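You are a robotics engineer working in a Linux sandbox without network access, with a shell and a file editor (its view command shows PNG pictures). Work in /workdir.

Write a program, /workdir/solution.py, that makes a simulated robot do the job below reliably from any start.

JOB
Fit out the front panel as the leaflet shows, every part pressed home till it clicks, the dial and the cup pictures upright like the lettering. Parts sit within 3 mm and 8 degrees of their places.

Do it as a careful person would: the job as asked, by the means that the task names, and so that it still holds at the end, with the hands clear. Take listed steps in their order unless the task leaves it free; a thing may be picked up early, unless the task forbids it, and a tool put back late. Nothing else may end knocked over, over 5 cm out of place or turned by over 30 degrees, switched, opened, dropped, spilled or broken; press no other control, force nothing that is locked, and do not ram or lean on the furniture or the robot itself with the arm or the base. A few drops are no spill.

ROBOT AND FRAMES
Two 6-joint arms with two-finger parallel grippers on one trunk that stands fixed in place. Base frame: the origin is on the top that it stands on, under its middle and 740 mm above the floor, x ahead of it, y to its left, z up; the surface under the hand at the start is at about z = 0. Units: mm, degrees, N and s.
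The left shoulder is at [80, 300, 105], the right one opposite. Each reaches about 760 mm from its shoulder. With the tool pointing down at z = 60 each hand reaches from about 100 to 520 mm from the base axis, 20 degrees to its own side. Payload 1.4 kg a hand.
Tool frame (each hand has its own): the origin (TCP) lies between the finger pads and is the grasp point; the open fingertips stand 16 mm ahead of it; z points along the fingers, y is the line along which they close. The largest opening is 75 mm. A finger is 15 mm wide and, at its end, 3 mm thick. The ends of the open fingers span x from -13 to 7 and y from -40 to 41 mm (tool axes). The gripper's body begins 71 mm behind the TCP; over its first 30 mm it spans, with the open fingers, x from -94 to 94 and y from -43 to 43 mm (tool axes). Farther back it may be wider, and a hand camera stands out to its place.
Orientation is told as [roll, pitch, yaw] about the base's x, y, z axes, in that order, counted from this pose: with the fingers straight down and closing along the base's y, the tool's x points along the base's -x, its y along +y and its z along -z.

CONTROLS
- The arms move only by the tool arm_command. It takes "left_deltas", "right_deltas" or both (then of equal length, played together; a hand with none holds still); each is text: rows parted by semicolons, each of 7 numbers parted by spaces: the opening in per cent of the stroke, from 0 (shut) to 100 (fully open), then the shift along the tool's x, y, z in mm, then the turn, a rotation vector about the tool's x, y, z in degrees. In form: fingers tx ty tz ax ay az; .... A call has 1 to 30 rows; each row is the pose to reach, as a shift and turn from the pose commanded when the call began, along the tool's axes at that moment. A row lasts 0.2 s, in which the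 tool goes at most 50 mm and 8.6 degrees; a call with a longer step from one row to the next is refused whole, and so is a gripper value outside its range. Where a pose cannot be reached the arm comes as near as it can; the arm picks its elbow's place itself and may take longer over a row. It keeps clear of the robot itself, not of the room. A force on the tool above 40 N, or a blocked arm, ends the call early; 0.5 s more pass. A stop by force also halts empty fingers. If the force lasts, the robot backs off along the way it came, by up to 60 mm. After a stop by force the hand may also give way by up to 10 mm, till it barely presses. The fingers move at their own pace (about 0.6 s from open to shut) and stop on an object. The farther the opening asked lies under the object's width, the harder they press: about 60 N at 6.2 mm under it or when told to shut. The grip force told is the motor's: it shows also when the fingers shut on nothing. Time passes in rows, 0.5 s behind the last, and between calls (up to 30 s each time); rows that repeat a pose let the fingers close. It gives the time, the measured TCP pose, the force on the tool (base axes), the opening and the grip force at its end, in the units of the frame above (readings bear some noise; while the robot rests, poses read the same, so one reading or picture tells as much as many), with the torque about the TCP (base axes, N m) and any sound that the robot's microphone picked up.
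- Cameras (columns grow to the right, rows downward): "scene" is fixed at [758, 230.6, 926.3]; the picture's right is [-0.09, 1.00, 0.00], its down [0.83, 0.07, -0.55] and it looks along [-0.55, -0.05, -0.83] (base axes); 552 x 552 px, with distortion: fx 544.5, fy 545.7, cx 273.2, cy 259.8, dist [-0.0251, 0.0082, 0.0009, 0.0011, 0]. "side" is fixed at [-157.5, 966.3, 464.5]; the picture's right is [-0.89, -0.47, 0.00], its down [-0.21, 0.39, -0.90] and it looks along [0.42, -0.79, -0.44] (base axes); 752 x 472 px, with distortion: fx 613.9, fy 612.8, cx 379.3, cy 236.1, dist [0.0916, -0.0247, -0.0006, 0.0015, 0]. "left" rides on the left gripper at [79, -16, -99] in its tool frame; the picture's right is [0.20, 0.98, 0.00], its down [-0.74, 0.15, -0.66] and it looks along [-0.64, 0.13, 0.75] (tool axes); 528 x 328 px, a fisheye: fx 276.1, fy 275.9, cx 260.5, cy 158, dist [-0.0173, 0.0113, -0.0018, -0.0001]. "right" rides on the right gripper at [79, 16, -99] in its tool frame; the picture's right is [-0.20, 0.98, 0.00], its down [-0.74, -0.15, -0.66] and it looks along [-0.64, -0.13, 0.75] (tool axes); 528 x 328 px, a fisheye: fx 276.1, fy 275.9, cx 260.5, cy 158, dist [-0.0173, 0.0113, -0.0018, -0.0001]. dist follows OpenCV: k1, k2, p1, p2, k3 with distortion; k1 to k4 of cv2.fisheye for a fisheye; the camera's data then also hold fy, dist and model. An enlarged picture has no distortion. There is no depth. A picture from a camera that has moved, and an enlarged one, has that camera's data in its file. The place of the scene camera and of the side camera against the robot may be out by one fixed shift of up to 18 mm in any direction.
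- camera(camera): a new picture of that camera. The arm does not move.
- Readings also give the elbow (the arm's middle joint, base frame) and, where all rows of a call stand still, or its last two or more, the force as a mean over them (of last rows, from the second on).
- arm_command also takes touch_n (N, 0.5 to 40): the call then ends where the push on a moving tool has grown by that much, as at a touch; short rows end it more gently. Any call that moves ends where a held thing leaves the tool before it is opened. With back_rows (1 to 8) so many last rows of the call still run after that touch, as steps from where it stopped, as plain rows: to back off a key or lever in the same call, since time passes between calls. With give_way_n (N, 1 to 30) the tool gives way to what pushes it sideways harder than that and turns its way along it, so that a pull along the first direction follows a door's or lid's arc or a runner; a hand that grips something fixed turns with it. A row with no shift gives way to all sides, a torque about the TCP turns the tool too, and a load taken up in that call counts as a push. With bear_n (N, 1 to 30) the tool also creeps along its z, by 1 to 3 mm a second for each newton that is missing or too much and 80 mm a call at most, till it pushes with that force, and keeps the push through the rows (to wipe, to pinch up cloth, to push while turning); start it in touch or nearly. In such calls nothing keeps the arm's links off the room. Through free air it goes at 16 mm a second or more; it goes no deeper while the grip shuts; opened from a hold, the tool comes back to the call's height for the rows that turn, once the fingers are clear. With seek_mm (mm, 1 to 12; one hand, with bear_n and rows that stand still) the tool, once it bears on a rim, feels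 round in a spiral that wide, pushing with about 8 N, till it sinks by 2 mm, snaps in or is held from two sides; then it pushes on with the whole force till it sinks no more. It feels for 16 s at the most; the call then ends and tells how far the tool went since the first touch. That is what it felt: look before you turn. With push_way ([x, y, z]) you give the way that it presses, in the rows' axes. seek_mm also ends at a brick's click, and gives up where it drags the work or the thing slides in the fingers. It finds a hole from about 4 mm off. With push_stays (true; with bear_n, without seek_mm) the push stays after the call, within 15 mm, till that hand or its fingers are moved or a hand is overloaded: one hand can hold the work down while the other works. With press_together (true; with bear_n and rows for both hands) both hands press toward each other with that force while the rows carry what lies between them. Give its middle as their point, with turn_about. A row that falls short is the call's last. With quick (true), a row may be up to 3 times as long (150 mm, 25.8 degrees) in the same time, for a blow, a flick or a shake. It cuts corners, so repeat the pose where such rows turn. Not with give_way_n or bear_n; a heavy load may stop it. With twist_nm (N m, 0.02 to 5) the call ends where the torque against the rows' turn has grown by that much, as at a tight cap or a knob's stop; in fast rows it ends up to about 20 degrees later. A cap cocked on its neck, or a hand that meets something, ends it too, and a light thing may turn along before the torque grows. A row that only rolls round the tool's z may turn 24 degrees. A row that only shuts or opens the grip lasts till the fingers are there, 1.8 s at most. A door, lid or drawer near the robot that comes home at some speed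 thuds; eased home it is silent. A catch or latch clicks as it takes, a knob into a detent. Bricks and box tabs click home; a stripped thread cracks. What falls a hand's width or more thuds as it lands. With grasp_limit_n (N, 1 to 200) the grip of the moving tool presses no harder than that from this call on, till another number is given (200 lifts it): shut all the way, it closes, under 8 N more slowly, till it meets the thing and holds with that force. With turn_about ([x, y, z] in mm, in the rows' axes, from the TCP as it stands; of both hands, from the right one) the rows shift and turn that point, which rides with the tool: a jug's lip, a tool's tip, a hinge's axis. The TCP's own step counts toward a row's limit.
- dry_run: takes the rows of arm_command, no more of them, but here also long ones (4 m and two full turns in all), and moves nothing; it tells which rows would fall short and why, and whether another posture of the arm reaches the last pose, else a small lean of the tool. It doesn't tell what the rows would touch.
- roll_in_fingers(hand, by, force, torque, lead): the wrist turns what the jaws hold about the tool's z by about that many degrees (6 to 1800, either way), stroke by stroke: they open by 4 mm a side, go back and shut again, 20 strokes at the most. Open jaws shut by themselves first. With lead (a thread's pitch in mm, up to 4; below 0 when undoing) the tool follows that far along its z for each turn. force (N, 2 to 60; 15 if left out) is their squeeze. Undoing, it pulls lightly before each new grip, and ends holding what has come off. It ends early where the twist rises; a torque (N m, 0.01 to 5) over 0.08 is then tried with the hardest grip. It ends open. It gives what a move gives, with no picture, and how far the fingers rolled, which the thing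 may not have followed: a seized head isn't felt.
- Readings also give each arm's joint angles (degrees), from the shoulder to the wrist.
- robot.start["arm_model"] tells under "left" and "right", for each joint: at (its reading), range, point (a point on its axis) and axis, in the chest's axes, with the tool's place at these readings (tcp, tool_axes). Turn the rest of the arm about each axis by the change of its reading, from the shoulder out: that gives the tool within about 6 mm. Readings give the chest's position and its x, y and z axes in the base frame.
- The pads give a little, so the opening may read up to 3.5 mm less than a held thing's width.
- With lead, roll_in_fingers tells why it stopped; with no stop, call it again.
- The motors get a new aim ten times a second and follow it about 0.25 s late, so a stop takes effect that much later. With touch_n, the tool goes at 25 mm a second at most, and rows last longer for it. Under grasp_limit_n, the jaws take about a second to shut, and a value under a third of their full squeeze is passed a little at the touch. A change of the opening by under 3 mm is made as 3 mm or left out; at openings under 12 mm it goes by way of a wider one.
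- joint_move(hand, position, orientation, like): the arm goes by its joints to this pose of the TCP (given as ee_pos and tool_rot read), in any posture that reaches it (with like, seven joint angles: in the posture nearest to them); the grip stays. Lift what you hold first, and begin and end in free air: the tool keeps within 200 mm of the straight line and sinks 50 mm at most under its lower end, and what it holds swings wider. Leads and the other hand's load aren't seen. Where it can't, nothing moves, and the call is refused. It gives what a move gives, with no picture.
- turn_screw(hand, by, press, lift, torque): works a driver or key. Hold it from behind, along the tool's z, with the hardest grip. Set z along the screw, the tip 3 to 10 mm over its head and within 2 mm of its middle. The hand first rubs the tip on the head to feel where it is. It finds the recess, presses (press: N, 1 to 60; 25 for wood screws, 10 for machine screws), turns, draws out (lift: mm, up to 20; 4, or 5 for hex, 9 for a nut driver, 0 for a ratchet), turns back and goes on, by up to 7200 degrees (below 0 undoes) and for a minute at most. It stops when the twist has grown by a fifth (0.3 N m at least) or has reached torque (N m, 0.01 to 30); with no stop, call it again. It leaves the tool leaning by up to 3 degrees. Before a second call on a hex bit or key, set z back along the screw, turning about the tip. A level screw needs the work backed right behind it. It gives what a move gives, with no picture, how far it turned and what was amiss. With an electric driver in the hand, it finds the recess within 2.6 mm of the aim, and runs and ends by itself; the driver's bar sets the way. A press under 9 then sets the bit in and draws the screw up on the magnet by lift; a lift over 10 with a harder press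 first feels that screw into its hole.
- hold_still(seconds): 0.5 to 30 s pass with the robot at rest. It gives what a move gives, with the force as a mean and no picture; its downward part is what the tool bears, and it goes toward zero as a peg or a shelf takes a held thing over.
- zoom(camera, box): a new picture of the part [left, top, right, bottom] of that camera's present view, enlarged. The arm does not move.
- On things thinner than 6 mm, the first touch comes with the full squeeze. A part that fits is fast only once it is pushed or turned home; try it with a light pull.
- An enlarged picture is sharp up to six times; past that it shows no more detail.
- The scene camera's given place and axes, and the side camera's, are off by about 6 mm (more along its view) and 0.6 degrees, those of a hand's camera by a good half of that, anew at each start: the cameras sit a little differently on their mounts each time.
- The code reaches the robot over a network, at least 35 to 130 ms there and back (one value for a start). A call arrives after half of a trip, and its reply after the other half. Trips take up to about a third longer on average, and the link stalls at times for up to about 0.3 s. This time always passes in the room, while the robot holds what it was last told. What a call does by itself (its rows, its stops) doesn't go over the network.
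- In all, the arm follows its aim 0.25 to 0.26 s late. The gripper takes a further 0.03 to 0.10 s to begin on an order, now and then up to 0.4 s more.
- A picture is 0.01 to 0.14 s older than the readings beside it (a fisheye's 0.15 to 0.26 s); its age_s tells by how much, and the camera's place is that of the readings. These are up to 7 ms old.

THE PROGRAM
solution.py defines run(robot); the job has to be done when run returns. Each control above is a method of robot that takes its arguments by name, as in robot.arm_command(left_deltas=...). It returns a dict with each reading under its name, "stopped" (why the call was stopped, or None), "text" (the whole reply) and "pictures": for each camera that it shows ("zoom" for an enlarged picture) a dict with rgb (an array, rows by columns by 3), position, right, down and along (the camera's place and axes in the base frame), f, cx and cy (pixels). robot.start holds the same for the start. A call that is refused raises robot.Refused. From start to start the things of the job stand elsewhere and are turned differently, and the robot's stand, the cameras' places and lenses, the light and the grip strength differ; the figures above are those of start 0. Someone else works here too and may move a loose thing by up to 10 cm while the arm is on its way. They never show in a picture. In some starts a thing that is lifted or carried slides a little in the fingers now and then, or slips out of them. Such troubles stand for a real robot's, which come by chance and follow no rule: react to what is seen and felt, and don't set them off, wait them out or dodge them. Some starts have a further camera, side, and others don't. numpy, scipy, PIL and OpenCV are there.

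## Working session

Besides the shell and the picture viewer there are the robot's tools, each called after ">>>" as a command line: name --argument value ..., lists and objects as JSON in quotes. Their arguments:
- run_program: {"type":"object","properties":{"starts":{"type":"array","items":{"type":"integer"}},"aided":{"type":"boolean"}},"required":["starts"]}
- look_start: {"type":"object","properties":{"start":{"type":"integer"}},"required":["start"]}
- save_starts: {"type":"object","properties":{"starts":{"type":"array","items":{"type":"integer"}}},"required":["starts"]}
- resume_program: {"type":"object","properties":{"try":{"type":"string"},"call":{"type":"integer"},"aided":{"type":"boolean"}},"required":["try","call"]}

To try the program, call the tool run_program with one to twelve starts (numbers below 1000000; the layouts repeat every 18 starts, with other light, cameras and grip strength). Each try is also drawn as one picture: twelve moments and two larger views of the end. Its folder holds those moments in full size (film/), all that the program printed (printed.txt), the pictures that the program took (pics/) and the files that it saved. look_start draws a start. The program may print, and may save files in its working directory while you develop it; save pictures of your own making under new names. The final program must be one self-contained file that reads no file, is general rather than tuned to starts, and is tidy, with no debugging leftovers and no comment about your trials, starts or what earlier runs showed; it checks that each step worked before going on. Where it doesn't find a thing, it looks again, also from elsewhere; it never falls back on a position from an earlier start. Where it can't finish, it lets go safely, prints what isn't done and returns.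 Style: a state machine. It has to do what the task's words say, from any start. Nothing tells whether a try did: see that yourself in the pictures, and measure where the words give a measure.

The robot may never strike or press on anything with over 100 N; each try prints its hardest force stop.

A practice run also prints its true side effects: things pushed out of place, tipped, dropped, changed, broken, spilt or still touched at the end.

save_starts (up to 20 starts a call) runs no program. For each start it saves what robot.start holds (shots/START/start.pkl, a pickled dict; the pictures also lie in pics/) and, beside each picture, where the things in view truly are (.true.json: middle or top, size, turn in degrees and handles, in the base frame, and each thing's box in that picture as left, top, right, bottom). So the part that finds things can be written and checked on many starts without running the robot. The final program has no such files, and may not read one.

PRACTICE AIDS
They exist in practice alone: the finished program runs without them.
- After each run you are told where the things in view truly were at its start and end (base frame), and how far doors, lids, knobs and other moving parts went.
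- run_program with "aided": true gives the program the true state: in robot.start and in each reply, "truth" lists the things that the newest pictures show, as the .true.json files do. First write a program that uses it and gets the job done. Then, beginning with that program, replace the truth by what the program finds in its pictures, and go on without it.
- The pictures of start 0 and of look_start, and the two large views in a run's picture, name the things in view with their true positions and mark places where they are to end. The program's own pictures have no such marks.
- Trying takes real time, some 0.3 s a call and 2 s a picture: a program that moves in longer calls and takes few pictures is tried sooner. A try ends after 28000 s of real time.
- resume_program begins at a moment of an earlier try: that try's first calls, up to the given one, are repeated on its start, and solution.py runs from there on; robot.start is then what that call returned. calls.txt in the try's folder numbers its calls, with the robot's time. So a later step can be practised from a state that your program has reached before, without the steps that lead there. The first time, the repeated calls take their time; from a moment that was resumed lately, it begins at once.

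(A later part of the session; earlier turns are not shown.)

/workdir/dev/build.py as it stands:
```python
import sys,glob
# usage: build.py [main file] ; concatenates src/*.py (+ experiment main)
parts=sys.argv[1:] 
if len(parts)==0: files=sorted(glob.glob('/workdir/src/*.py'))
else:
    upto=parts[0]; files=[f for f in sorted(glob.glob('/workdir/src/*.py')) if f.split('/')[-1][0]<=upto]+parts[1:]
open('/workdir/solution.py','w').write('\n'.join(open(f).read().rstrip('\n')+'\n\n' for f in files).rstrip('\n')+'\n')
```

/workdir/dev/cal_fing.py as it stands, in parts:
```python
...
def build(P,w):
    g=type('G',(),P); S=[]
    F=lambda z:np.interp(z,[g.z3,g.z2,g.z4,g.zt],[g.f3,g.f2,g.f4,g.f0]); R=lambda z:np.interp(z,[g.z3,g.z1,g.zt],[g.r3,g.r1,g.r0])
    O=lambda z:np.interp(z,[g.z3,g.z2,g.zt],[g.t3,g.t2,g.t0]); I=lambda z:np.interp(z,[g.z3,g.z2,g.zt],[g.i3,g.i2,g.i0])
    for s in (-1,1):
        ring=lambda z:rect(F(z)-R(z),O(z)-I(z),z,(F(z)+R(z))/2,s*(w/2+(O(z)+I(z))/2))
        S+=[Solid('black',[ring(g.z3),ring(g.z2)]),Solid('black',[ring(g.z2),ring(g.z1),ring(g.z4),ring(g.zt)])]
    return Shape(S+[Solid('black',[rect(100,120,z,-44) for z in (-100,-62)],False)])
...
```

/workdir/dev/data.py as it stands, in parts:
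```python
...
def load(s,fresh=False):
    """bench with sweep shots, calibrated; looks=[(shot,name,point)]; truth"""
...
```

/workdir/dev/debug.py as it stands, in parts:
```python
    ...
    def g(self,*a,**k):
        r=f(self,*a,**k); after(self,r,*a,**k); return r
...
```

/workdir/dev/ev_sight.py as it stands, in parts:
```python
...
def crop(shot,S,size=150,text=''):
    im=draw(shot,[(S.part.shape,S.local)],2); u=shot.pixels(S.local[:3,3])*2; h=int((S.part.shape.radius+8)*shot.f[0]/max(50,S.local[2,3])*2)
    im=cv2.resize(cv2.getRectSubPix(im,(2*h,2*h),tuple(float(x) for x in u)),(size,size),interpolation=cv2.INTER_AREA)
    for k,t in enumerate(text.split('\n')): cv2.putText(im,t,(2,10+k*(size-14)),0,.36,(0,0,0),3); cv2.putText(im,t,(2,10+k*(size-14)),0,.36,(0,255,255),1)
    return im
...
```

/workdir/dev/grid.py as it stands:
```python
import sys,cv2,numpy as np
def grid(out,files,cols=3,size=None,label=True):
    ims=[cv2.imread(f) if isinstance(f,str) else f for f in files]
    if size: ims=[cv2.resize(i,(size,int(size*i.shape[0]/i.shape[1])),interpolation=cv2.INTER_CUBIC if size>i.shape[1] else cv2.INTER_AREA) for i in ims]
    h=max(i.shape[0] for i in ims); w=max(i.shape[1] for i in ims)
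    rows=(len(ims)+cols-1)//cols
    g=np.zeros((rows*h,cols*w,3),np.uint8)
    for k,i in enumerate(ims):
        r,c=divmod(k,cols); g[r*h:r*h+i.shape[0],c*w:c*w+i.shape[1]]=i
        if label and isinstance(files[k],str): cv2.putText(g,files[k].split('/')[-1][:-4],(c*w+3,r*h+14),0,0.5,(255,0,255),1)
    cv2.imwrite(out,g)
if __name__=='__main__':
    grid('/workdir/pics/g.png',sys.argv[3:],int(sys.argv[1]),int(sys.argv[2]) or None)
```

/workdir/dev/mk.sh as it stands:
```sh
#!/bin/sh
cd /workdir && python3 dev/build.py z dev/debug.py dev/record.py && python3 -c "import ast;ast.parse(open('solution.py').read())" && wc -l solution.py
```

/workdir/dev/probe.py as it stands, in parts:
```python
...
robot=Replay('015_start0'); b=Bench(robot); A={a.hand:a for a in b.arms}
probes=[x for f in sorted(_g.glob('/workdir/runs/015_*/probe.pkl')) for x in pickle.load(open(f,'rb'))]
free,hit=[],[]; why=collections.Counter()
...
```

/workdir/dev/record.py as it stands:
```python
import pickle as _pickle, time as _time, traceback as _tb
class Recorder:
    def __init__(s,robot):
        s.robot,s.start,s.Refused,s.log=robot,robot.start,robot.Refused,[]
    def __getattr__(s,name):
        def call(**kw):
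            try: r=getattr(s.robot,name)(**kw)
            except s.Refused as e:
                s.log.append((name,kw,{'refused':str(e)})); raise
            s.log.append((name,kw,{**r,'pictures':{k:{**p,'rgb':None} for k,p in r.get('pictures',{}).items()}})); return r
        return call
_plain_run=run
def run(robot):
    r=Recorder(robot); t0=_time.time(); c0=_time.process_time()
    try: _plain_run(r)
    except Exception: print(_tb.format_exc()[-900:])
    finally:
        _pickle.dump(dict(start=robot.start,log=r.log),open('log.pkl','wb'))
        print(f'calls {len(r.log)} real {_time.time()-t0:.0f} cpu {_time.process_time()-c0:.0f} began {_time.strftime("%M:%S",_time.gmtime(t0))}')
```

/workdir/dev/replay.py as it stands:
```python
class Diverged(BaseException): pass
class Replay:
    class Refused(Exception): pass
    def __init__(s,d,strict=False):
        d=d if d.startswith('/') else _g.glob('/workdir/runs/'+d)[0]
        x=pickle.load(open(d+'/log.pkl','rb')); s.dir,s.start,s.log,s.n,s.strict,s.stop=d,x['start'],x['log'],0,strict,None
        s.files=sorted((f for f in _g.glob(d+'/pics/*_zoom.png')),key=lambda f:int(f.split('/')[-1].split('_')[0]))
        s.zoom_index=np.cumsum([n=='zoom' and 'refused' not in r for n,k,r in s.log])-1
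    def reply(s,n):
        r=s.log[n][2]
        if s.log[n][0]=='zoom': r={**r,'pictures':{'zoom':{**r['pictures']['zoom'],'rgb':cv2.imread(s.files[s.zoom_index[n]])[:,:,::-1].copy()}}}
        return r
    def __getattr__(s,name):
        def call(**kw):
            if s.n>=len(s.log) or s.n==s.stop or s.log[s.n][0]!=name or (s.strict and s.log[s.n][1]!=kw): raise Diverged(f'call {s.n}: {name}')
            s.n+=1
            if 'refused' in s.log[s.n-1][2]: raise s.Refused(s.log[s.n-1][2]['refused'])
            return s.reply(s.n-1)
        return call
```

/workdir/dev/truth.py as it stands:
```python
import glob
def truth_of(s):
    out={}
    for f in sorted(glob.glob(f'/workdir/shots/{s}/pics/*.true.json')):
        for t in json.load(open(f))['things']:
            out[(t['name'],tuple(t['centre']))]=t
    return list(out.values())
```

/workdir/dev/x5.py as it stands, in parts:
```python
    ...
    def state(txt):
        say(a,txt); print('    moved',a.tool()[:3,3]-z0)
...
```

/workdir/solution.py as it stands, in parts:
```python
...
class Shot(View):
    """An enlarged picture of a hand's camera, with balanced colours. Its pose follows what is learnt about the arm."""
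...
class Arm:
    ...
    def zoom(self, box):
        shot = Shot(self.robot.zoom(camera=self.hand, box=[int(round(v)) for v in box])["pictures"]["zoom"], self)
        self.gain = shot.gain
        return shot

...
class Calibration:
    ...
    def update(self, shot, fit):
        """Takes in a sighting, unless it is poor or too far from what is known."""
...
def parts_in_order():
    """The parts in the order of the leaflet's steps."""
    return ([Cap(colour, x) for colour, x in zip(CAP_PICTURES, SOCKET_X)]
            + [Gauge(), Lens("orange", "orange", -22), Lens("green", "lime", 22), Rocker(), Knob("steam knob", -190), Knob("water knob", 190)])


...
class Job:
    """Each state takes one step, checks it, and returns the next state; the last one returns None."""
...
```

View /workdir/pics/g.png

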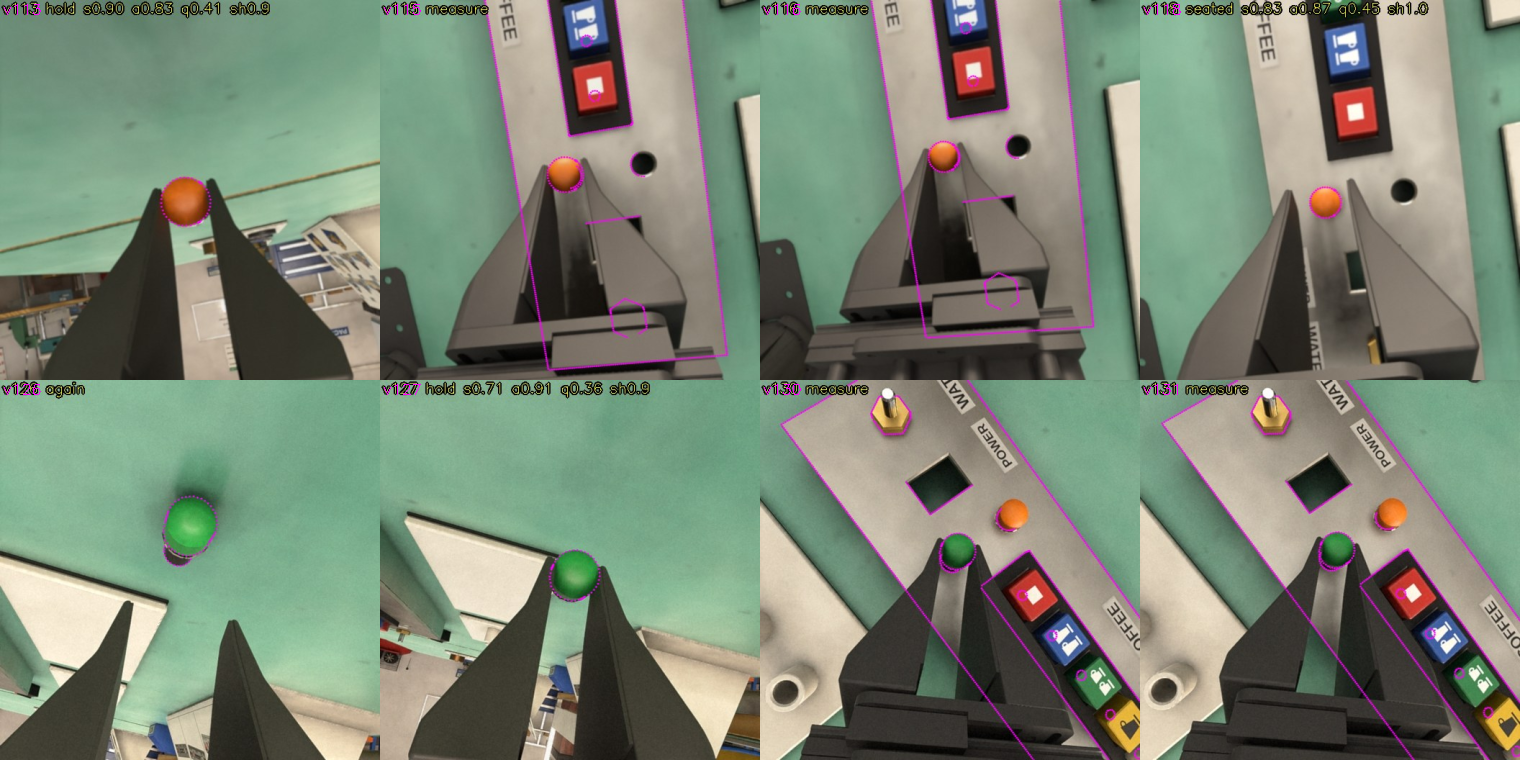

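```bash
cd /workdir && cat > dev/crop.py <<'E'
# crop.py RUN SIZE CALL... : middle crops of raw zoom pictures (call = number in debug.txt), around the part
import sys,glob,pickle,cv2,numpy as np
run,half=sys.argv[1],int(sys.argv[2]); d='/workdir/runs/'+run
log=pickle.load(open(d+'/log.pkl','rb'))['log']; idx=np.cumsum([n=='zoom' and 'refused' not in r for n,k,r in log])-1
files=sorted(glob.glob(d+'/pics/*_zoom.png'),key=lambda f:int(f.split('/')[-1].split('_')[0]))
ims=[]
for a in sys.argv[3:]:
    n=int(a); im=cv2.imread(files[idx[n-1]]); h=im.shape[0]//2
    c=cv2.resize(im[h-half:h+half,h-half:h+half],(380,380),interpolation=cv2.INTER_CUBIC); cv2.putText(c,a,(3,18),0,.6,(0,255,255),2); ims.append(c)
while len(ims)%4 and len(ims)>4: ims.append(ims[0]*0)
cv2.imwrite('/workdir/pics/g.png',np.vstack([np.hstack(ims[i:i+4]) for i in range(0,len(ims),4)]))
E
python3 dev/crop.py 017_start5 75 529 531 539 541 636 655 664 790; grep -n -i -E 'leant|touch' runs/017_start5/calls.txt | head; sed -n '480,486p' runs/017_start5/calls.txt | cut -c1-200; W=170 dev/lg 017_start5 'measure|hold' 630 700 | head -12
```

```text
480 900.7 s arm_command
481 902.5 s arm_command
482 904.2 s arm_command
483 906.0 s arm_command
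484 907.8 s arm_command
485 909.1 s arm_command
486 909.1 s zoom
636 hold True s0.68 a0.96 q0.37 sh0.9 w 16.10 off [2. 0.1 -2.3 0.7 0. 0.7] at [-0.9 0.1 16.5] v162
638 measure p0.95/214 s0.71 a0.99 q0.40 sh0.9 foot [-0.5 -1.8 48.8] rot [-1.1 -1.7 -0. ] at [-1.1 0.1 16.4] cal [1.2 -0. -0.5] v163
643 measure p0.94/210 s0.83 a0.91 q0.50 sh0.9 foot [-2.6 5.1 24.6] rot [-0.2 -6.9 0. ] at [-1.1 0. 13.6] cal [-0.5 -0.7 0.3] v164
648 measure p0.94/225 s0.80 a0.95 q0.51 sh1.0 foot [1.5 -0.3 23.9] rot [0.2 -0.2 0. ] at [-0.9 0. 13.6] cal [-0.3 0. 0.3] v165
653 measure p0.94/223 s0.78 a0.95 q0.50 sh1.0 foot [0.2 0.2 23.6] rot [0.6 -0.8 0. ] at [-0.9 0. 13.6] cal [0.2 0.1 0.3] v166
655 measure p0.95/223 s0.77 a0.95 q0.50 sh1.0 foot [-0.3 -0.1 20. ] rot [1. -0.9 0. ] at [-0.9 0. 13.6] cal [0.1 -0.1 0. ] v167
657 measure p0.94/220 s0.78 a0.95 q0.50 sh1.0 foot [-1.1 -0.8 21.2] rot [1.1 -0.7 0. ] at [-0.9 0. 13.5] cal [0.1 0.2 0.4] v168
662 measure p0.94/220 s0.78 a0.95 q0.50 sh1.0 foot [0.2 0.8 24.4] rot [-0.5 -0.9 0. ] at [-0.9 0. 13.5] cal [-0.1 -0.1 0.5] v169
664 measure p0.94/222 s0.81 a0.95 q0.52 sh0.9 foot [-0.8 1. 19.8] rot [-0. -2.6 0. ] at [-1.3 0. 13.5] cal [-0.2 0.1 -0.2] v170
666 measure p0.94/218 s0.86 a0.94 q0.55 sh1.0 foot [-0.5 2. 23.8] rot [-0.5 -3.7 -0. ] at [-1.4 -0. 13.4] cal [-0.7 -0.2 0.4] v171
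671 measure p0.94/224 s0.76 a0.94 q0.49 sh1.0 foot [0.9 -0.8 23.7] rot [-0.5 -0.3 -0. ] at [-0.9 0. 13.4] cal [0. -0.2 0.3] v172
676 measure p0.95/218 s0.83 a0.94 q0.54 sh0.9 foot [-1. 1.6 21.7] rot [0.1 -3.6 0. ] at [-1.4 0. 13.3] cal [-0.7 -0.4 0.5] v173
```

View /workdir/pics/g.png

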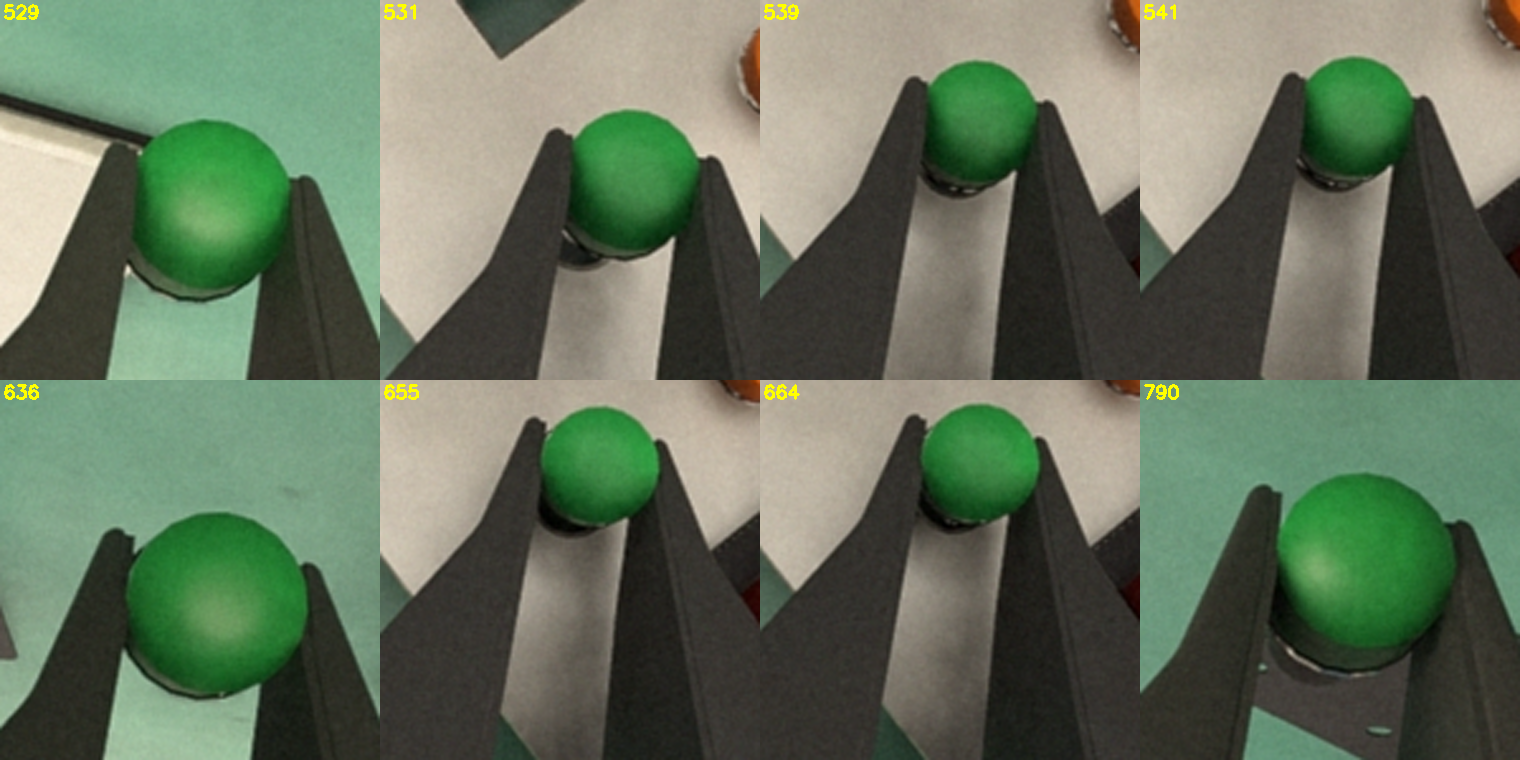

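```bash
cd /workdir && cat > dev/probe.py <<'E'
import numpy as np
def run(robot):
    p=np.array(robot.start['left_ee_pos']) if np.linalg.norm(np.array(robot.start['left_ee_pos'])[:2]-(270,-150))<np.linalg.norm(np.array(robot.start['right_ee_pos'])[:2]-(270,-150)) else np.array(robot.start['right_ee_pos'])
    for cam in ('scene','side'):
        try:
            r=robot.camera(camera=cam)
        except Exception as e: continue
        c=r['pictures'][cam]; d=p-np.array([0,0,15])-c['position']; u=c['cx']+c['f']*(d@c['right'])/(d@c['along']); v=c['cy']+c['f']*(d@c['down'])/(d@c['along'])
        robot.zoom(camera=cam,box=[int(u-46),int(v-46),int(u+46),int(v+46)])
        robot.zoom(camera=cam,box=[int(u-130),int(v-130),int(u+130),int(v+130)])
        for t in r.get('truth',[]):
            if 'lens' in t['name'] or 'panel' in t['name']: print(t)
E
cp dev/probe.py solution.py
```

```text
(no output)
```

>>> resume_program --try "017_start5" --call 541 --aided true

```text
start 5: the program ran to its end; ended at 1002 s after 6 calls; force stops 0; side effects: wf lamp green is still touched; picture: runs/018_start5/film.png
truly, at the start (base frame, mm): front panel middle [266.0, -59.0, 27.0], turned -92.0 degrees; white button cap middle [329.0, 217.0, 9.0], turned -139.0 degrees; yellow button cap middle [482.0, -80.0, 9.0], turned -3.0 degrees; green button cap middle [368.0, 160.0, 17.0], turned -126.0 degrees; blue button cap middle [510.0, -184.0, 9.0], turned -107.0 degrees; red button cap middle [422.0, 156.0, 17.0], turned 90.0 degrees; panel gauge middle [473.0, -372.0, 22.0], turned 101.0 degrees; green pilot lens middle [486.0, 120.0, 8.0], turned 75.0 degrees; orange pilot lens middle [160.0, -326.0, 8.0], turned -38.0 degrees; mains rocker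 middle [286.0, -413.0, 13.0], turned 37.0 degrees; walnut knob middle [119.0, 179.0, 14.0], turned 60.0 degrees; walnut knob middle [221.0, -320.0, 14.0], turned -6.0 degrees; kitting board middle [405.0, -255.0, 15.0], turned -90.0 degrees; kitting board middle [405.0, 55.0, 4.0], turned -90.0 degrees; leaflet middle [645.0, -153.0, 133.0], turned -90.0 degrees; brass union nut middle [584.0, -597.0, 12.0], turned -91.0 degrees
truly, at the end (base frame, mm): front panel middle [266.0, -59.0, 27.0], turned -92.0 degrees; white button cap middle [268.0, 8.0, 43.0], turned -92.0 degrees; yellow button cap middle [267.0, -23.0, 43.0], turned -92.0 degrees; green button cap middle [266.0, -54.0, 43.0], turned -92.0 degrees; blue button cap middle [265.0, -85.0, 43.0], turned -92.0 degrees; red button cap middle [264.0, -116.0, 43.0], turned 88.0 degrees; panel gauge middle [270.0, 66.0, 28.0], turned -92.0 degrees; green pilot lens middle [285.0, -161.0, 50.0], turned 20.0 degrees; orange pilot lens middle [241.0, -158.0, 31.0], turned -63.0 degrees; mains rocker middle [286.0, -413.0, 13.0], turned 37.0 degrees; walnut knob middle [119.0, 179.0, 14.0], turned 60.0 degrees; walnut knob middle [221.0, -320.0, 14.0], turned -6.0 degrees; kitting board middle [405.0, -255.0, 15.0], turned -90.0 degrees; kitting board middle [405.0, 55.0, 4.0], turned -90.0 degrees; leaflet middle [645.0, -153.0, 133.0], turned -90.0 degrees
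{'name': 'front panel', 'centre': [266.0, -59.0, 27.0], 'size': [440.0, 110.0, 54.0], 'yaw': -92.0, 'tilt': 0, 'foot_top_z': [0.0, 54.0]}
{'name': 'panel gauge', 'centre': [270.0, 66.0, 28.0], 'size': [54.0, 54.0, 35.0], 'yaw': -92.0, 'tilt': 0, 'foot_top_z': [10.0, 45.0]}
{'name': 'green pilot lens', 'centre': [285.0, -161.0, 50.0], 'size': [18.0, 18.0, 34.0], 'yaw': 20.0, 'tilt': 2, 'foot_top_z': [32.0, 68.0]}
{'name': 'orange pilot lens', 'centre': [241.0, -158.0, 31.0], 'size': [18.0, 18.0, 34.0], 'yaw': -63.0, 'tilt': 0, 'foot_top_z': [14.0, 49.0]}
{'name': 'front panel', 'centre': [266.0, -59.0, 27.0], 'size': [440.0, 110.0, 54.0], 'yaw': -92.0, 'tilt': 0, 'foot_top_z': [0.0, 54.0]}
{'name': 'panel gauge', 'centre': [270.0, 66.0, 28.0], 'size': [54.0, 54.0, 35.0], 'yaw': -92.0, 'tilt': 0, 'foot_top_z': [10.0, 45.0]}
{'name': 'green pilot lens', 'centre': [285.0, -161.0, 50.0], 'size': [18.0, 18.0, 34.0], 'yaw': 20.0, 'tilt': 2, 'foot_top_z': [32.0, 68.0]}
{'name': 'orange pilot lens', 'centre': [241.0, -158.0, 31.0], 'size': [18.0, 18.0, 34.0], 'yaw': -63.0, 'tilt': 0, 'foot_top_z': [14.0, 49.0]}
```

```bash
cd /workdir && dev/mk.sh; ls runs/018_start5/pics; python3 dev/grid.py 4 380 runs/018_start5/pics/*zoom.png
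```

```text
2490 solution.py
595_zoom.json
595_zoom.png
596_scene.json
596_scene.png
597_zoom.json
597_zoom.png
598_zoom.json
598_zoom.png
599_side.json
599_side.png
600_zoom.json
600_zoom.png
601_zoom.json
601_zoom.png
```

View /workdir/pics/g.png

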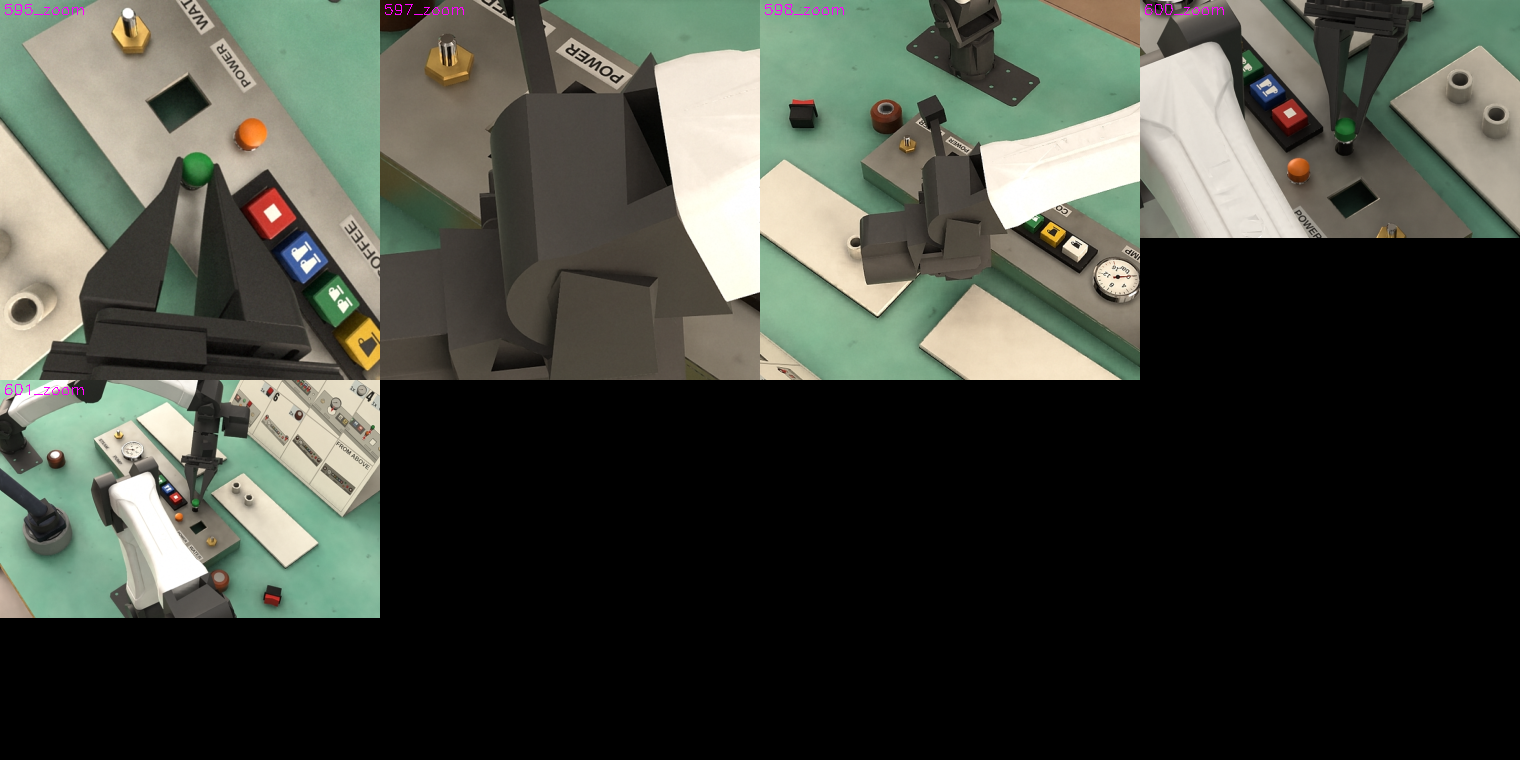

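```bash
cd /workdir && cat > dev/st <<'E'
#!/bin/sh
# st RUN : the states per part
grep -E '^[0-9]+ (==|!!)|##' /workdir/runs/$1/debug.txt | awk '{s=$3; if($2=="==" && s=="next_part"){printf "\n%s ",$1; first=1; next} if(first){printf "[%s %s] ",$4,$5; first=0} if($2=="!!") printf "!!%s(%s %s %s)@%s ",$3,$4,$5,$6,$1; else if($2=="##") printf "*%s ",$4; else printf "%s ",substr(s,1,4)}' | sed 's/appr gras carr alig inse \*snap chec $/ok/' | cut -c1-${W:-420}; echo
E
chmod +x dev/st; dev/st 017_start1; W=150 dev/lg 017_start1 'pick|plan|hold|height|lower|press|seated|heard|again|measure' 330 470 | cut -c1-140 | head -50; python3 - <<'E'
import pickle
log=pickle.load(open('/workdir/runs/017_start5/log.pkl','rb'))['log']
for n in (422,431): print([l[:300] for l in log[n][2]['text'].splitlines() if 'reach' in l], log[n][2]['right_joint angles'], log[n][2]['right_ee_pos'])
E
```

```text
surv take 
117 [white cap] ok
141 [yellow cap] ok
165 [green cap] ok
191 [blue cap] ok
221 [red cap] appr gras carr alig inse alig inse *snap chec 
266 [gauge left] seek appr gras carr set_ seek ok
378 [orange lens] ok
411 [green lens] appr gras carr set_ seek appr gras carr set_ seek appr seek appr gras carr set_ seek appr seek appr gras carr set_ seek appr gras carr set_ seek appr seek appr gras carr set_ seek appr gras carr set_ seek appr gras carr set_ seek appr seek appr gras carr set_ seek appr gras carr set_ seek appr gras carr set_ seek appr seek appr gras carr set_ seek appr seek appr seek appr seek appr seek appr seek app

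331 pick left tilt 15.27 y 0.02 [197.2 -153.4 42. ] open 68.00
333 again [197.3 -153.2 17.3] moved [-0.7 0.6 -1. -1.7 0.4 -0.4] v72
333 pick left tilt 12.37 y -0.01 [197.2 -152.7 41. ] open 68.00
340 hold False None w 52.80 off [0. 0. 0. 0. 0. 0.] at [4.2 -0. 22.4] v73
340 plan stop tilt 12.15 [174.6 -57.7 40.3] rel 0.00
342 hold True s0.77 a0.80 q0.56 sh1.0 w 52.80 off [-1.2 0.2 1.7 -0.2 -0.2 -0.1] at [3. 0.2 24.1] v74
352 pick left tilt 1.25 y -0.00 [175.1 -58.8 41.9] open 68.00
354 again [176.7 -58. 18.2] moved [0.3 0. -0.2 0. 0.2 0.1] v76
354 pick left tilt 1.39 y -0.00 [175.5 -58.8 41.7] open 68.00
359 hold True s0.88 a0.80 q0.64 sh1.0 w 52.80 off [0.4 -0.1 0.3 0.2 -0.2 0.1] at [2.4 -0.1 24.5] v77
359 plan seat tilt 0.49 [235. 350.3 53.9] rel 0.00
361 measure p0.92/172 s0.88 a0.91 q0.73 sh1.0 foot [1.8 2.3 49.7] rot [1.1 0. -0.8] at [2.5 -0.1 24.5] cal [-0.7 0.4 0.1] v78
367 measure p0.94/186 s0.88 a0.93 q0.75 sh1.0 foot [-0.5 1.2 26.8] rot [0.6 -0.2 0.5] at [2.4 -0.1 24.5] cal [-0.9 0.5 0.3] v79
367 height 26.82
368 height 18.67
368 height 18.67
370 press 9 F [-0.3 0.3 9.9] enc [-0.3 -0.5 -0.6] clicks 5 w 52.80
371 press 15 F [-0.1 -0.3 15.2] enc [-0.6 -0.8 -1.4] clicks 5 w 52.80
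372 ## heard: snap
372 press 21 F [0. 1.5 22.3] enc [-0.2 -0.7 -3. ] clicks 6 w 52.80 heard: snap
378 measure p0.95/180 cal [-1.2 0.3 0. ] v80
378 seated s0.89 a0.94 q0.77 sh1.0 [0.2 -0.9 1. 0.4] [-0.1 0.2 -0.9] clicked True v81
378 pick left tilt 27.30 y 0.09 [447.4 259.1 26.6] open 34.00
380 again [440.2 273.9 16.3] moved [-0.4 0.4 0.1 0.1 0.1 0.2] v82
380 pick left tilt 27.40 y 0.09 [447. 259.5 26.7] open 34.00
390 hold True s0.79 a0.85 q0.51 sh1.0 w 15.10 off [2.4 -0.3 0.6 0.1 -0.6 -0.2] at [13.2 -0.3 16.8] v83
390 plan seat tilt 53.54 [171.2 131.3 51.6] rel 0.00
392 measure p0.74/218 s0.68 a0.74 q0.38 sh1.0 foot [0.3 1. 39.6] rot [-0.9 -0.3 0. ] at [13.2 -0.2 16.7] cal [-1. -0.3 0.3] v84
397 measure p0.75/204 s0.73 a0.61 q0.34 sh1.0 foot [2.8 0.5 23.3] rot [0.5 3. -0. ] at [12.8 -0.1 17.9] cal [0.3 0.3 1. ] v85
402 measure p0.66/208 s0.71 a0.58 q0.31 sh1.0 foot [1.8 -0.5 24. ] rot [0.6 2.4 -0. ] at [13. -0.2 17.6] cal [0.6 0.6 0.2] v86
402 height 23.99
403 height 15.81
403 height 15.81
405 ## heard: snap
405 press 9 F [-6.3 2.7 16. ] enc [0.4 -5. -3.3] clicks 7 w 15.10 heard: snap
411 measure p0.68/212 cal [0.2 0. 0.3] v87
411 seated s0.96 a0.88 q0.60 sh0.6 [0.1 0.5 1.2 0. ] [0.1 -0.1 0.5] clicked True v88
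411 pick left tilt 44.93 y -0.05 [410. 393.5 27.2] open 31.50
413 again [417.7 402.8 16. ] moved [-2.6 -2.5 -0.4 0.1 -0.1 3.3] v90
413 pick left tilt 45.02 y -0.05 [408. 390.4 26.7] open 31.50
418 hold False None w 15.10 off [0. 0. 0. 0. 0. 0.] at [-3. -0. 19.4] v91
418 plan stop tilt 49.85 [239.2 540. 20.2] rel 0.00
420 hold False None w 15.10 off [0. 0. 0. 0. 0. 0.] at [-3. -0. 19.4] v92
430 pick left tilt 41.22 y 0.05 [246. 545.6 20. ] open 31.50
432 again [263.7 545.7 8.7] moved [2.6 0.2 -0.2 -2.9 0.2 -0.5] v95
432 pick left tilt 45.05 y 0.00 [248. 546.6 19.4] open 31.50
438 hold False None w 16.10 off [0. 0. 0. 0. 0. 0.] at [-4.1 -0. 19. ] v96
438 plan stop tilt 49.43 [238.8 540. 19.2] rel 0.00
440 hold False None w 16.10 off [0. 0. 0. 0. 0. 0.] at [-4.1 -0. 19. ] v97
449 pick left tilt 45.46 y -0.10 [237.9 540.7 19.5] open 31.50
["right hand out of reach, approached as far as the arm can: row 2 (row 2: the arm would meet the robot's body; short by 9.0 mm and 0.0 degrees)"] [-12.9, -9.8, 0.0, 138.0, 68.1, 85.3, -33.7] [156.9, -333.3, 39.2]
["right hand out of reach, approached as far as the arm can: row 4 (row 4: the arm would meet the robot's body; short by 5.0 mm and 0.0 degrees)"] [4.2, -6.7, 0.0, 141.6, 64.4, 94.5, -30.9] [153.4, -328.9, 24.9]
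```

```bash
cd /workdir && W=130 dev/lg 017_start1 'sight gauge|panel' 0 332 | head -20; python3 dev/grid.py 4 380 runs/017_start1/v073.jpg runs/017_start1/v085.jpg runs/017_start1/v091.jpg runs/017_start1/v096.jpg; W=150 dev/lg 017_start1 'height|lower|press|measure' 221 262
```

```text
56 panel True [214.8 223.8 260.9]
93 sight gauge [378. 124. 26.] s0.18 a0.81 q0.13 sh0.7 [334.8 115.2 17.8] up [-0. -0. 1.] flat True v10
93 sight gauge [380. 78. 26.] s0.15 a0.92 q0.12 sh1.0 [369.9 122.7 24.6] up [-0. -0. 1.] flat True v11
95 sight gauge [328. 142. 14.] s0.27 a0.92 q0.22 sh0.8 [360.3 112. 30.5] up [-0.6 -0.3 0.8] flat False v12
97 sight gauge [196. 500. 14.] s0.42 a0.25 q0.09 sh0.6 [190.8 433.3 37.3] up [-0.6 -0.8 0.3] flat False v13
101 sight gauge [122. 352. 14.] s0.13 a0.76 q0.09 sh1.0 [86.8 323.7 25.9] up [1. -0.1 0.2] flat True v14
105 sight gauge [360. 560. 14.] s0.45 a0.42 q0.17 sh0.7 [395.7 611.8 22.5] up [0.2 0.2 1. ] flat False v15
105 sight gauge [440. 240. 14.] s0.36 a0.00 q0.00 sh0.2 [419. 183.6 29.4] up [1. 0. 0.2] flat False v16
107 sight gauge [130. 318. 14.] s0.20 a0.68 q0.12 sh0.7 [75.2 297.6 16.9] up [-0. 0. -1.] flat True v17
109 sight gauge [-122. 360. 14.] s0.14 a0.98 q0.13 sh0.8 [-148.5 408.3 34.2] up [-0. -0.6 0.8] flat False v18
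321 sight gauge [378. 124. 26.] s0.33 a0.97 q0.29 sh1.0 [376.1 123.8 25.2] up [-0. -0. 1.] flat True v65
323 sight gauge [380. 80. 26.] s0.34 a0.96 q0.30 sh1.0 [379.1 121. 31.4] up [-0. -0.4 0.9] flat False v66
325 sight gauge [379.1 121. 31.4] s0.40 a0.97 q0.36 sh1.0 [376.3 122.5 25.7] up [-0. -0. 1.] flat True v67
327 sight gauge [328. 136. 14.] s0.27 a0.95 q0.23 sh1.0 [361.6 116.4 25.2] up [-0. 0. 1.] flat True v68
329 sight gauge [440. 242. 14.] s0.19 a0.02 q0.00 sh0.5 [470.3 300.1 26.7] up [1. 0. 0.] flat False v69
331 sight gauge [204. -166. 14.] s0.95 a0.98 q0.85 sh1.0 [198. -153.8 18.3] up [0. -0. 1.] flat True v70
221 measure p0.97/235 cal [0. 0.8 -0.6] v52
234 measure p0.94/221 s0.92 a0.93 q0.65 sh0.9 foot [-5.9 1.4 28.5] rot [0.5 2.2 1.5] at [2. -0.2 17.8] cal [-0.5 -0.8 -0.1] v56
238 measure p0.95/212 s0.94 a0.92 q0.66 sh0.9 foot [1.4 1.3 10.6] rot [-1.3 0.6 -0.3] at [2. -0.3 17.8] cal [-0.7 0.2 0. ] v57
240 measure p0.95/215 s0.94 a0.92 q0.66 sh0.9 foot [0.5 1.1 10.6] rot [-1.2 0.3 0.7] at [2. -0.3 17.8] cal [-0.9 0.3 -0.2] v58
240 height 10.60
241 height 8.35
241 height 8.35
243 press 9 F [-0.5 0.6 20. ] enc [0.3 0.4 6.3] clicks 4 w 18.70
244 press 15 F [0.1 1.3 24.8] enc [-0.1 -2.5 3.4] clicks 4 w 18.70
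245 press 21 F [-0.9 0.6 30.8] enc [-0. -3.1 2.8] clicks 4 w 18.70
246 press 26 F [-0.8 2. 35.7] enc [0.1 -4. 2.4] clicks 4 w 18.70
248 measure p0.95/211 s0.94 a0.91 q0.65 sh0.9 foot [2.2 1.2 8. ] rot [-0.9 2.6 0.1] at [1.7 -0.3 17.7] cal [-0.8 -0. 0. ] v59
248 height 8.01
249 measure p0.95/211 s0.94 a0.91 q0.65 sh0.9 foot [2.1 1.2 8. ] rot [-0.9 2.6 0.1] at [1.7 -0.3 17.7] cal [-0.8 -0. -0. ] v60
249 height 8.03
249 lower 0.93
251 measure p0.95/219 s0.97 a0.93 q0.69 sh0.9 foot [2.9 1.5 12.2] rot [-1.1 3.5 0.7] at [0.8 -0.2 19. ] cal [-0.4 0.1 -0.1] v61
255 measure p0.95/208 s0.97 a0.92 q0.68 sh0.9 foot [0.6 0.8 9.4] rot [-1.3 1.3 0.2] at [0.9 -0.2 19. ] cal [-0.2 -0.1 -0.3] v62
255 height 9.42
256 height 5.61
256 height 5.61
258 press 9 F [1.9 2. 14.7] enc [-0.5 -1.8 1.1] clicks 4 w 18.70
259 press 15 F [0.7 0.1 20.5] enc [-0.7 -2.9 -0.8] clicks 4 w 18.70
260 press 21 F [0.1 -0.5 27.2] enc [-2.4 -4.8 -3.9] clicks 5 w 18.70 heard: snap
```

View /workdir/pics/g.png

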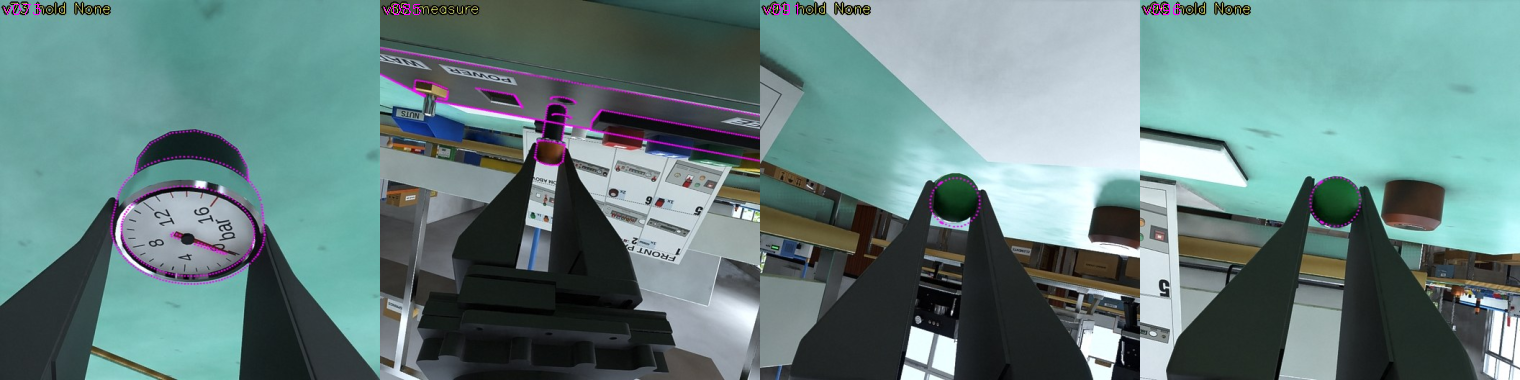

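```bash
cd /workdir && cat dev/record.py dev/lib.py dev/build.py; cp solution.py runs/017_solution.py
```

```text
import pickle as _pickle, time as _time, traceback as _tb
class Recorder:
    def __init__(s,robot):
        s.robot,s.start,s.Refused,s.log=robot,robot.start,robot.Refused,[]
    def __getattr__(s,name):
        def call(**kw):
            try: r=getattr(s.robot,name)(**kw)
            except s.Refused as e:
                s.log.append((name,kw,{'refused':str(e)})); raise
            s.log.append((name,kw,{**r,'pictures':{k:{**p,'rgb':None} for k,p in r.get('pictures',{}).items()}})); return r
        return call
_plain_run=run
def run(robot):
    r=Recorder(robot); t0=_time.time(); c0=_time.process_time()
    try: _plain_run(r)
    except Exception: print(_tb.format_exc()[-900:])
    finally:
        _pickle.dump(dict(start=robot.start,log=r.log),open('log.pkl','wb'))
        print(f'calls {len(r.log)} real {_time.time()-t0:.0f} cpu {_time.process_time()-c0:.0f} began {_time.strftime("%M:%S",_time.gmtime(t0))}')
import glob as _g, pickle, json, os, sys, time
for _f in sorted(_g.glob('/workdir/src/*.py')):
    exec(compile(open(_f).read(),_f,'exec'))
sys.path.insert(0,'/workdir/dev')
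from grid import grid
np.set_printoptions(precision=2,suppress=True,linewidth=170)
exec(open('/workdir/dev/vis.py').read())
exec(open('/workdir/dev/bundle.py').read())
exec(open('/workdir/dev/replay.py').read())
exec(open('/workdir/dev/truth.py').read())
import sys,glob
# usage: build.py [main file] ; concatenates src/*.py (+ experiment main)
parts=sys.argv[1:] 
if len(parts)==0: files=sorted(glob.glob('/workdir/src/*.py'))
else:
    upto=parts[0]; files=[f for f in sorted(glob.glob('/workdir/src/*.py')) if f.split('/')[-1][0]<=upto]+parts[1:]
open('/workdir/solution.py','w').write('\n'.join(open(f).read().rstrip('\n')+'\n\n' for f in files).rstrip('\n')+'\n')
```

```bash
cd /workdir && cat > dev/state.py <<'E'
# state.py RUN CALL:STATE ... : replays runs/NNN_solution.py and pickles the job at those state boundaries -> cache/state_RUN_CALL.pkl
import sys,glob as _g,pickle
_run_name=sys.argv[1]; _wanted={(int(a.split(':')[0]),a.split(':')[1]) for a in sys.argv[2:]}
exec(compile(open(f'/workdir/runs/{_run_name[:3]}_solution.py').read(),'sol','exec'))
exec(open('/workdir/dev/replay.py').read())
_PICS[0]=False
class _P(pickle.Pickler):
    def persistent_id(s,o): return 'robot' if o is robot else None
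def _gs(s): return {k:({} if k=='_blurred' else v) for k,v in s.__dict__.items() if k!='image'}
Shot.__getstate__=_gs
robot=Replay(_run_name,True); job=Job(robot); _JOB[0]=job; state=job.survey
while _wanted:
    key=(robot.n,state.__name__)
    if key in _wanted:
        _wanted.remove(key); _P(open(f'/workdir/cache/state_{_run_name}_{robot.n}.pkl','wb')).dump((job,key[1])); print('saved',key,flush=True)
        if not _wanted: break
    try: state=state()
    except (Blocked,robot.Refused): state=job.recover
E
cat > dev/resume.py <<'E'
# dev only: goes on from a pickled job (STATE_FILE is set by dev/mkr.sh)
def _ss(s,d): s.__dict__.update(d); s.image=s.rgb.astype(np.float32)*s.gain
Shot.__setstate__=_ss
def load_job(robot,f):
    class U(_pickle.Unpickler):
        def persistent_load(s,x): return robot
        def find_class(s,m,n): return globals()[n] if m=='__main__' else super().find_class(m,n)
    job,name=U(open(f,'rb')).load()
    for p,fresh in zip(job.bench.parts,parts_in_order()):
        for k,v in fresh.__dict__.items():
            if k not in ('pose','handled','clicked','home'): setattr(p,k,v)
    _JOB[0]=job
    return job,name
def _plain_run(robot):
    job,name=load_job(robot,STATE_FILE)
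    if 'experiment' in globals(): return experiment(job)
    job.survey=getattr(job,name); job.run()
E
cat > dev/mkr.sh <<'E'
#!/bin/sh
# mkr.sh RUN CALL [experiment file]
cd /workdir && python3 dev/build.py z dev/debug.py dev/record.py dev/resume.py $3 && echo "STATE_FILE='/workdir/cache/state_$1_$2.pkl'" >> solution.py
E
chmod +x dev/mkr.sh; (time python3 dev/state.py 017_start5 539:insert 479:insert 530:align 637:align) 2>&1 | tail -8; ls -la cache/state*
```

```text
saved (479, 'insert')
saved (530, 'align')
saved (539, 'insert')
saved (637, 'align')

real	2m12.408s
user	2m29.500s
sys	0m2.599s
-rw-r--r-- 1 agent agent 94616914 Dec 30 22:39 cache/state_017_start5_479.pkl
-rw-r--r-- 1 agent agent 94616310 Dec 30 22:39 cache/state_017_start5_530.pkl
-rw-r--r-- 1 agent agent 94616995 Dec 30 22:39 cache/state_017_start5_539.pkl
-rw-r--r-- 1 agent agent 94616464 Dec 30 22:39 cache/state_017_start5_637.pkl
```

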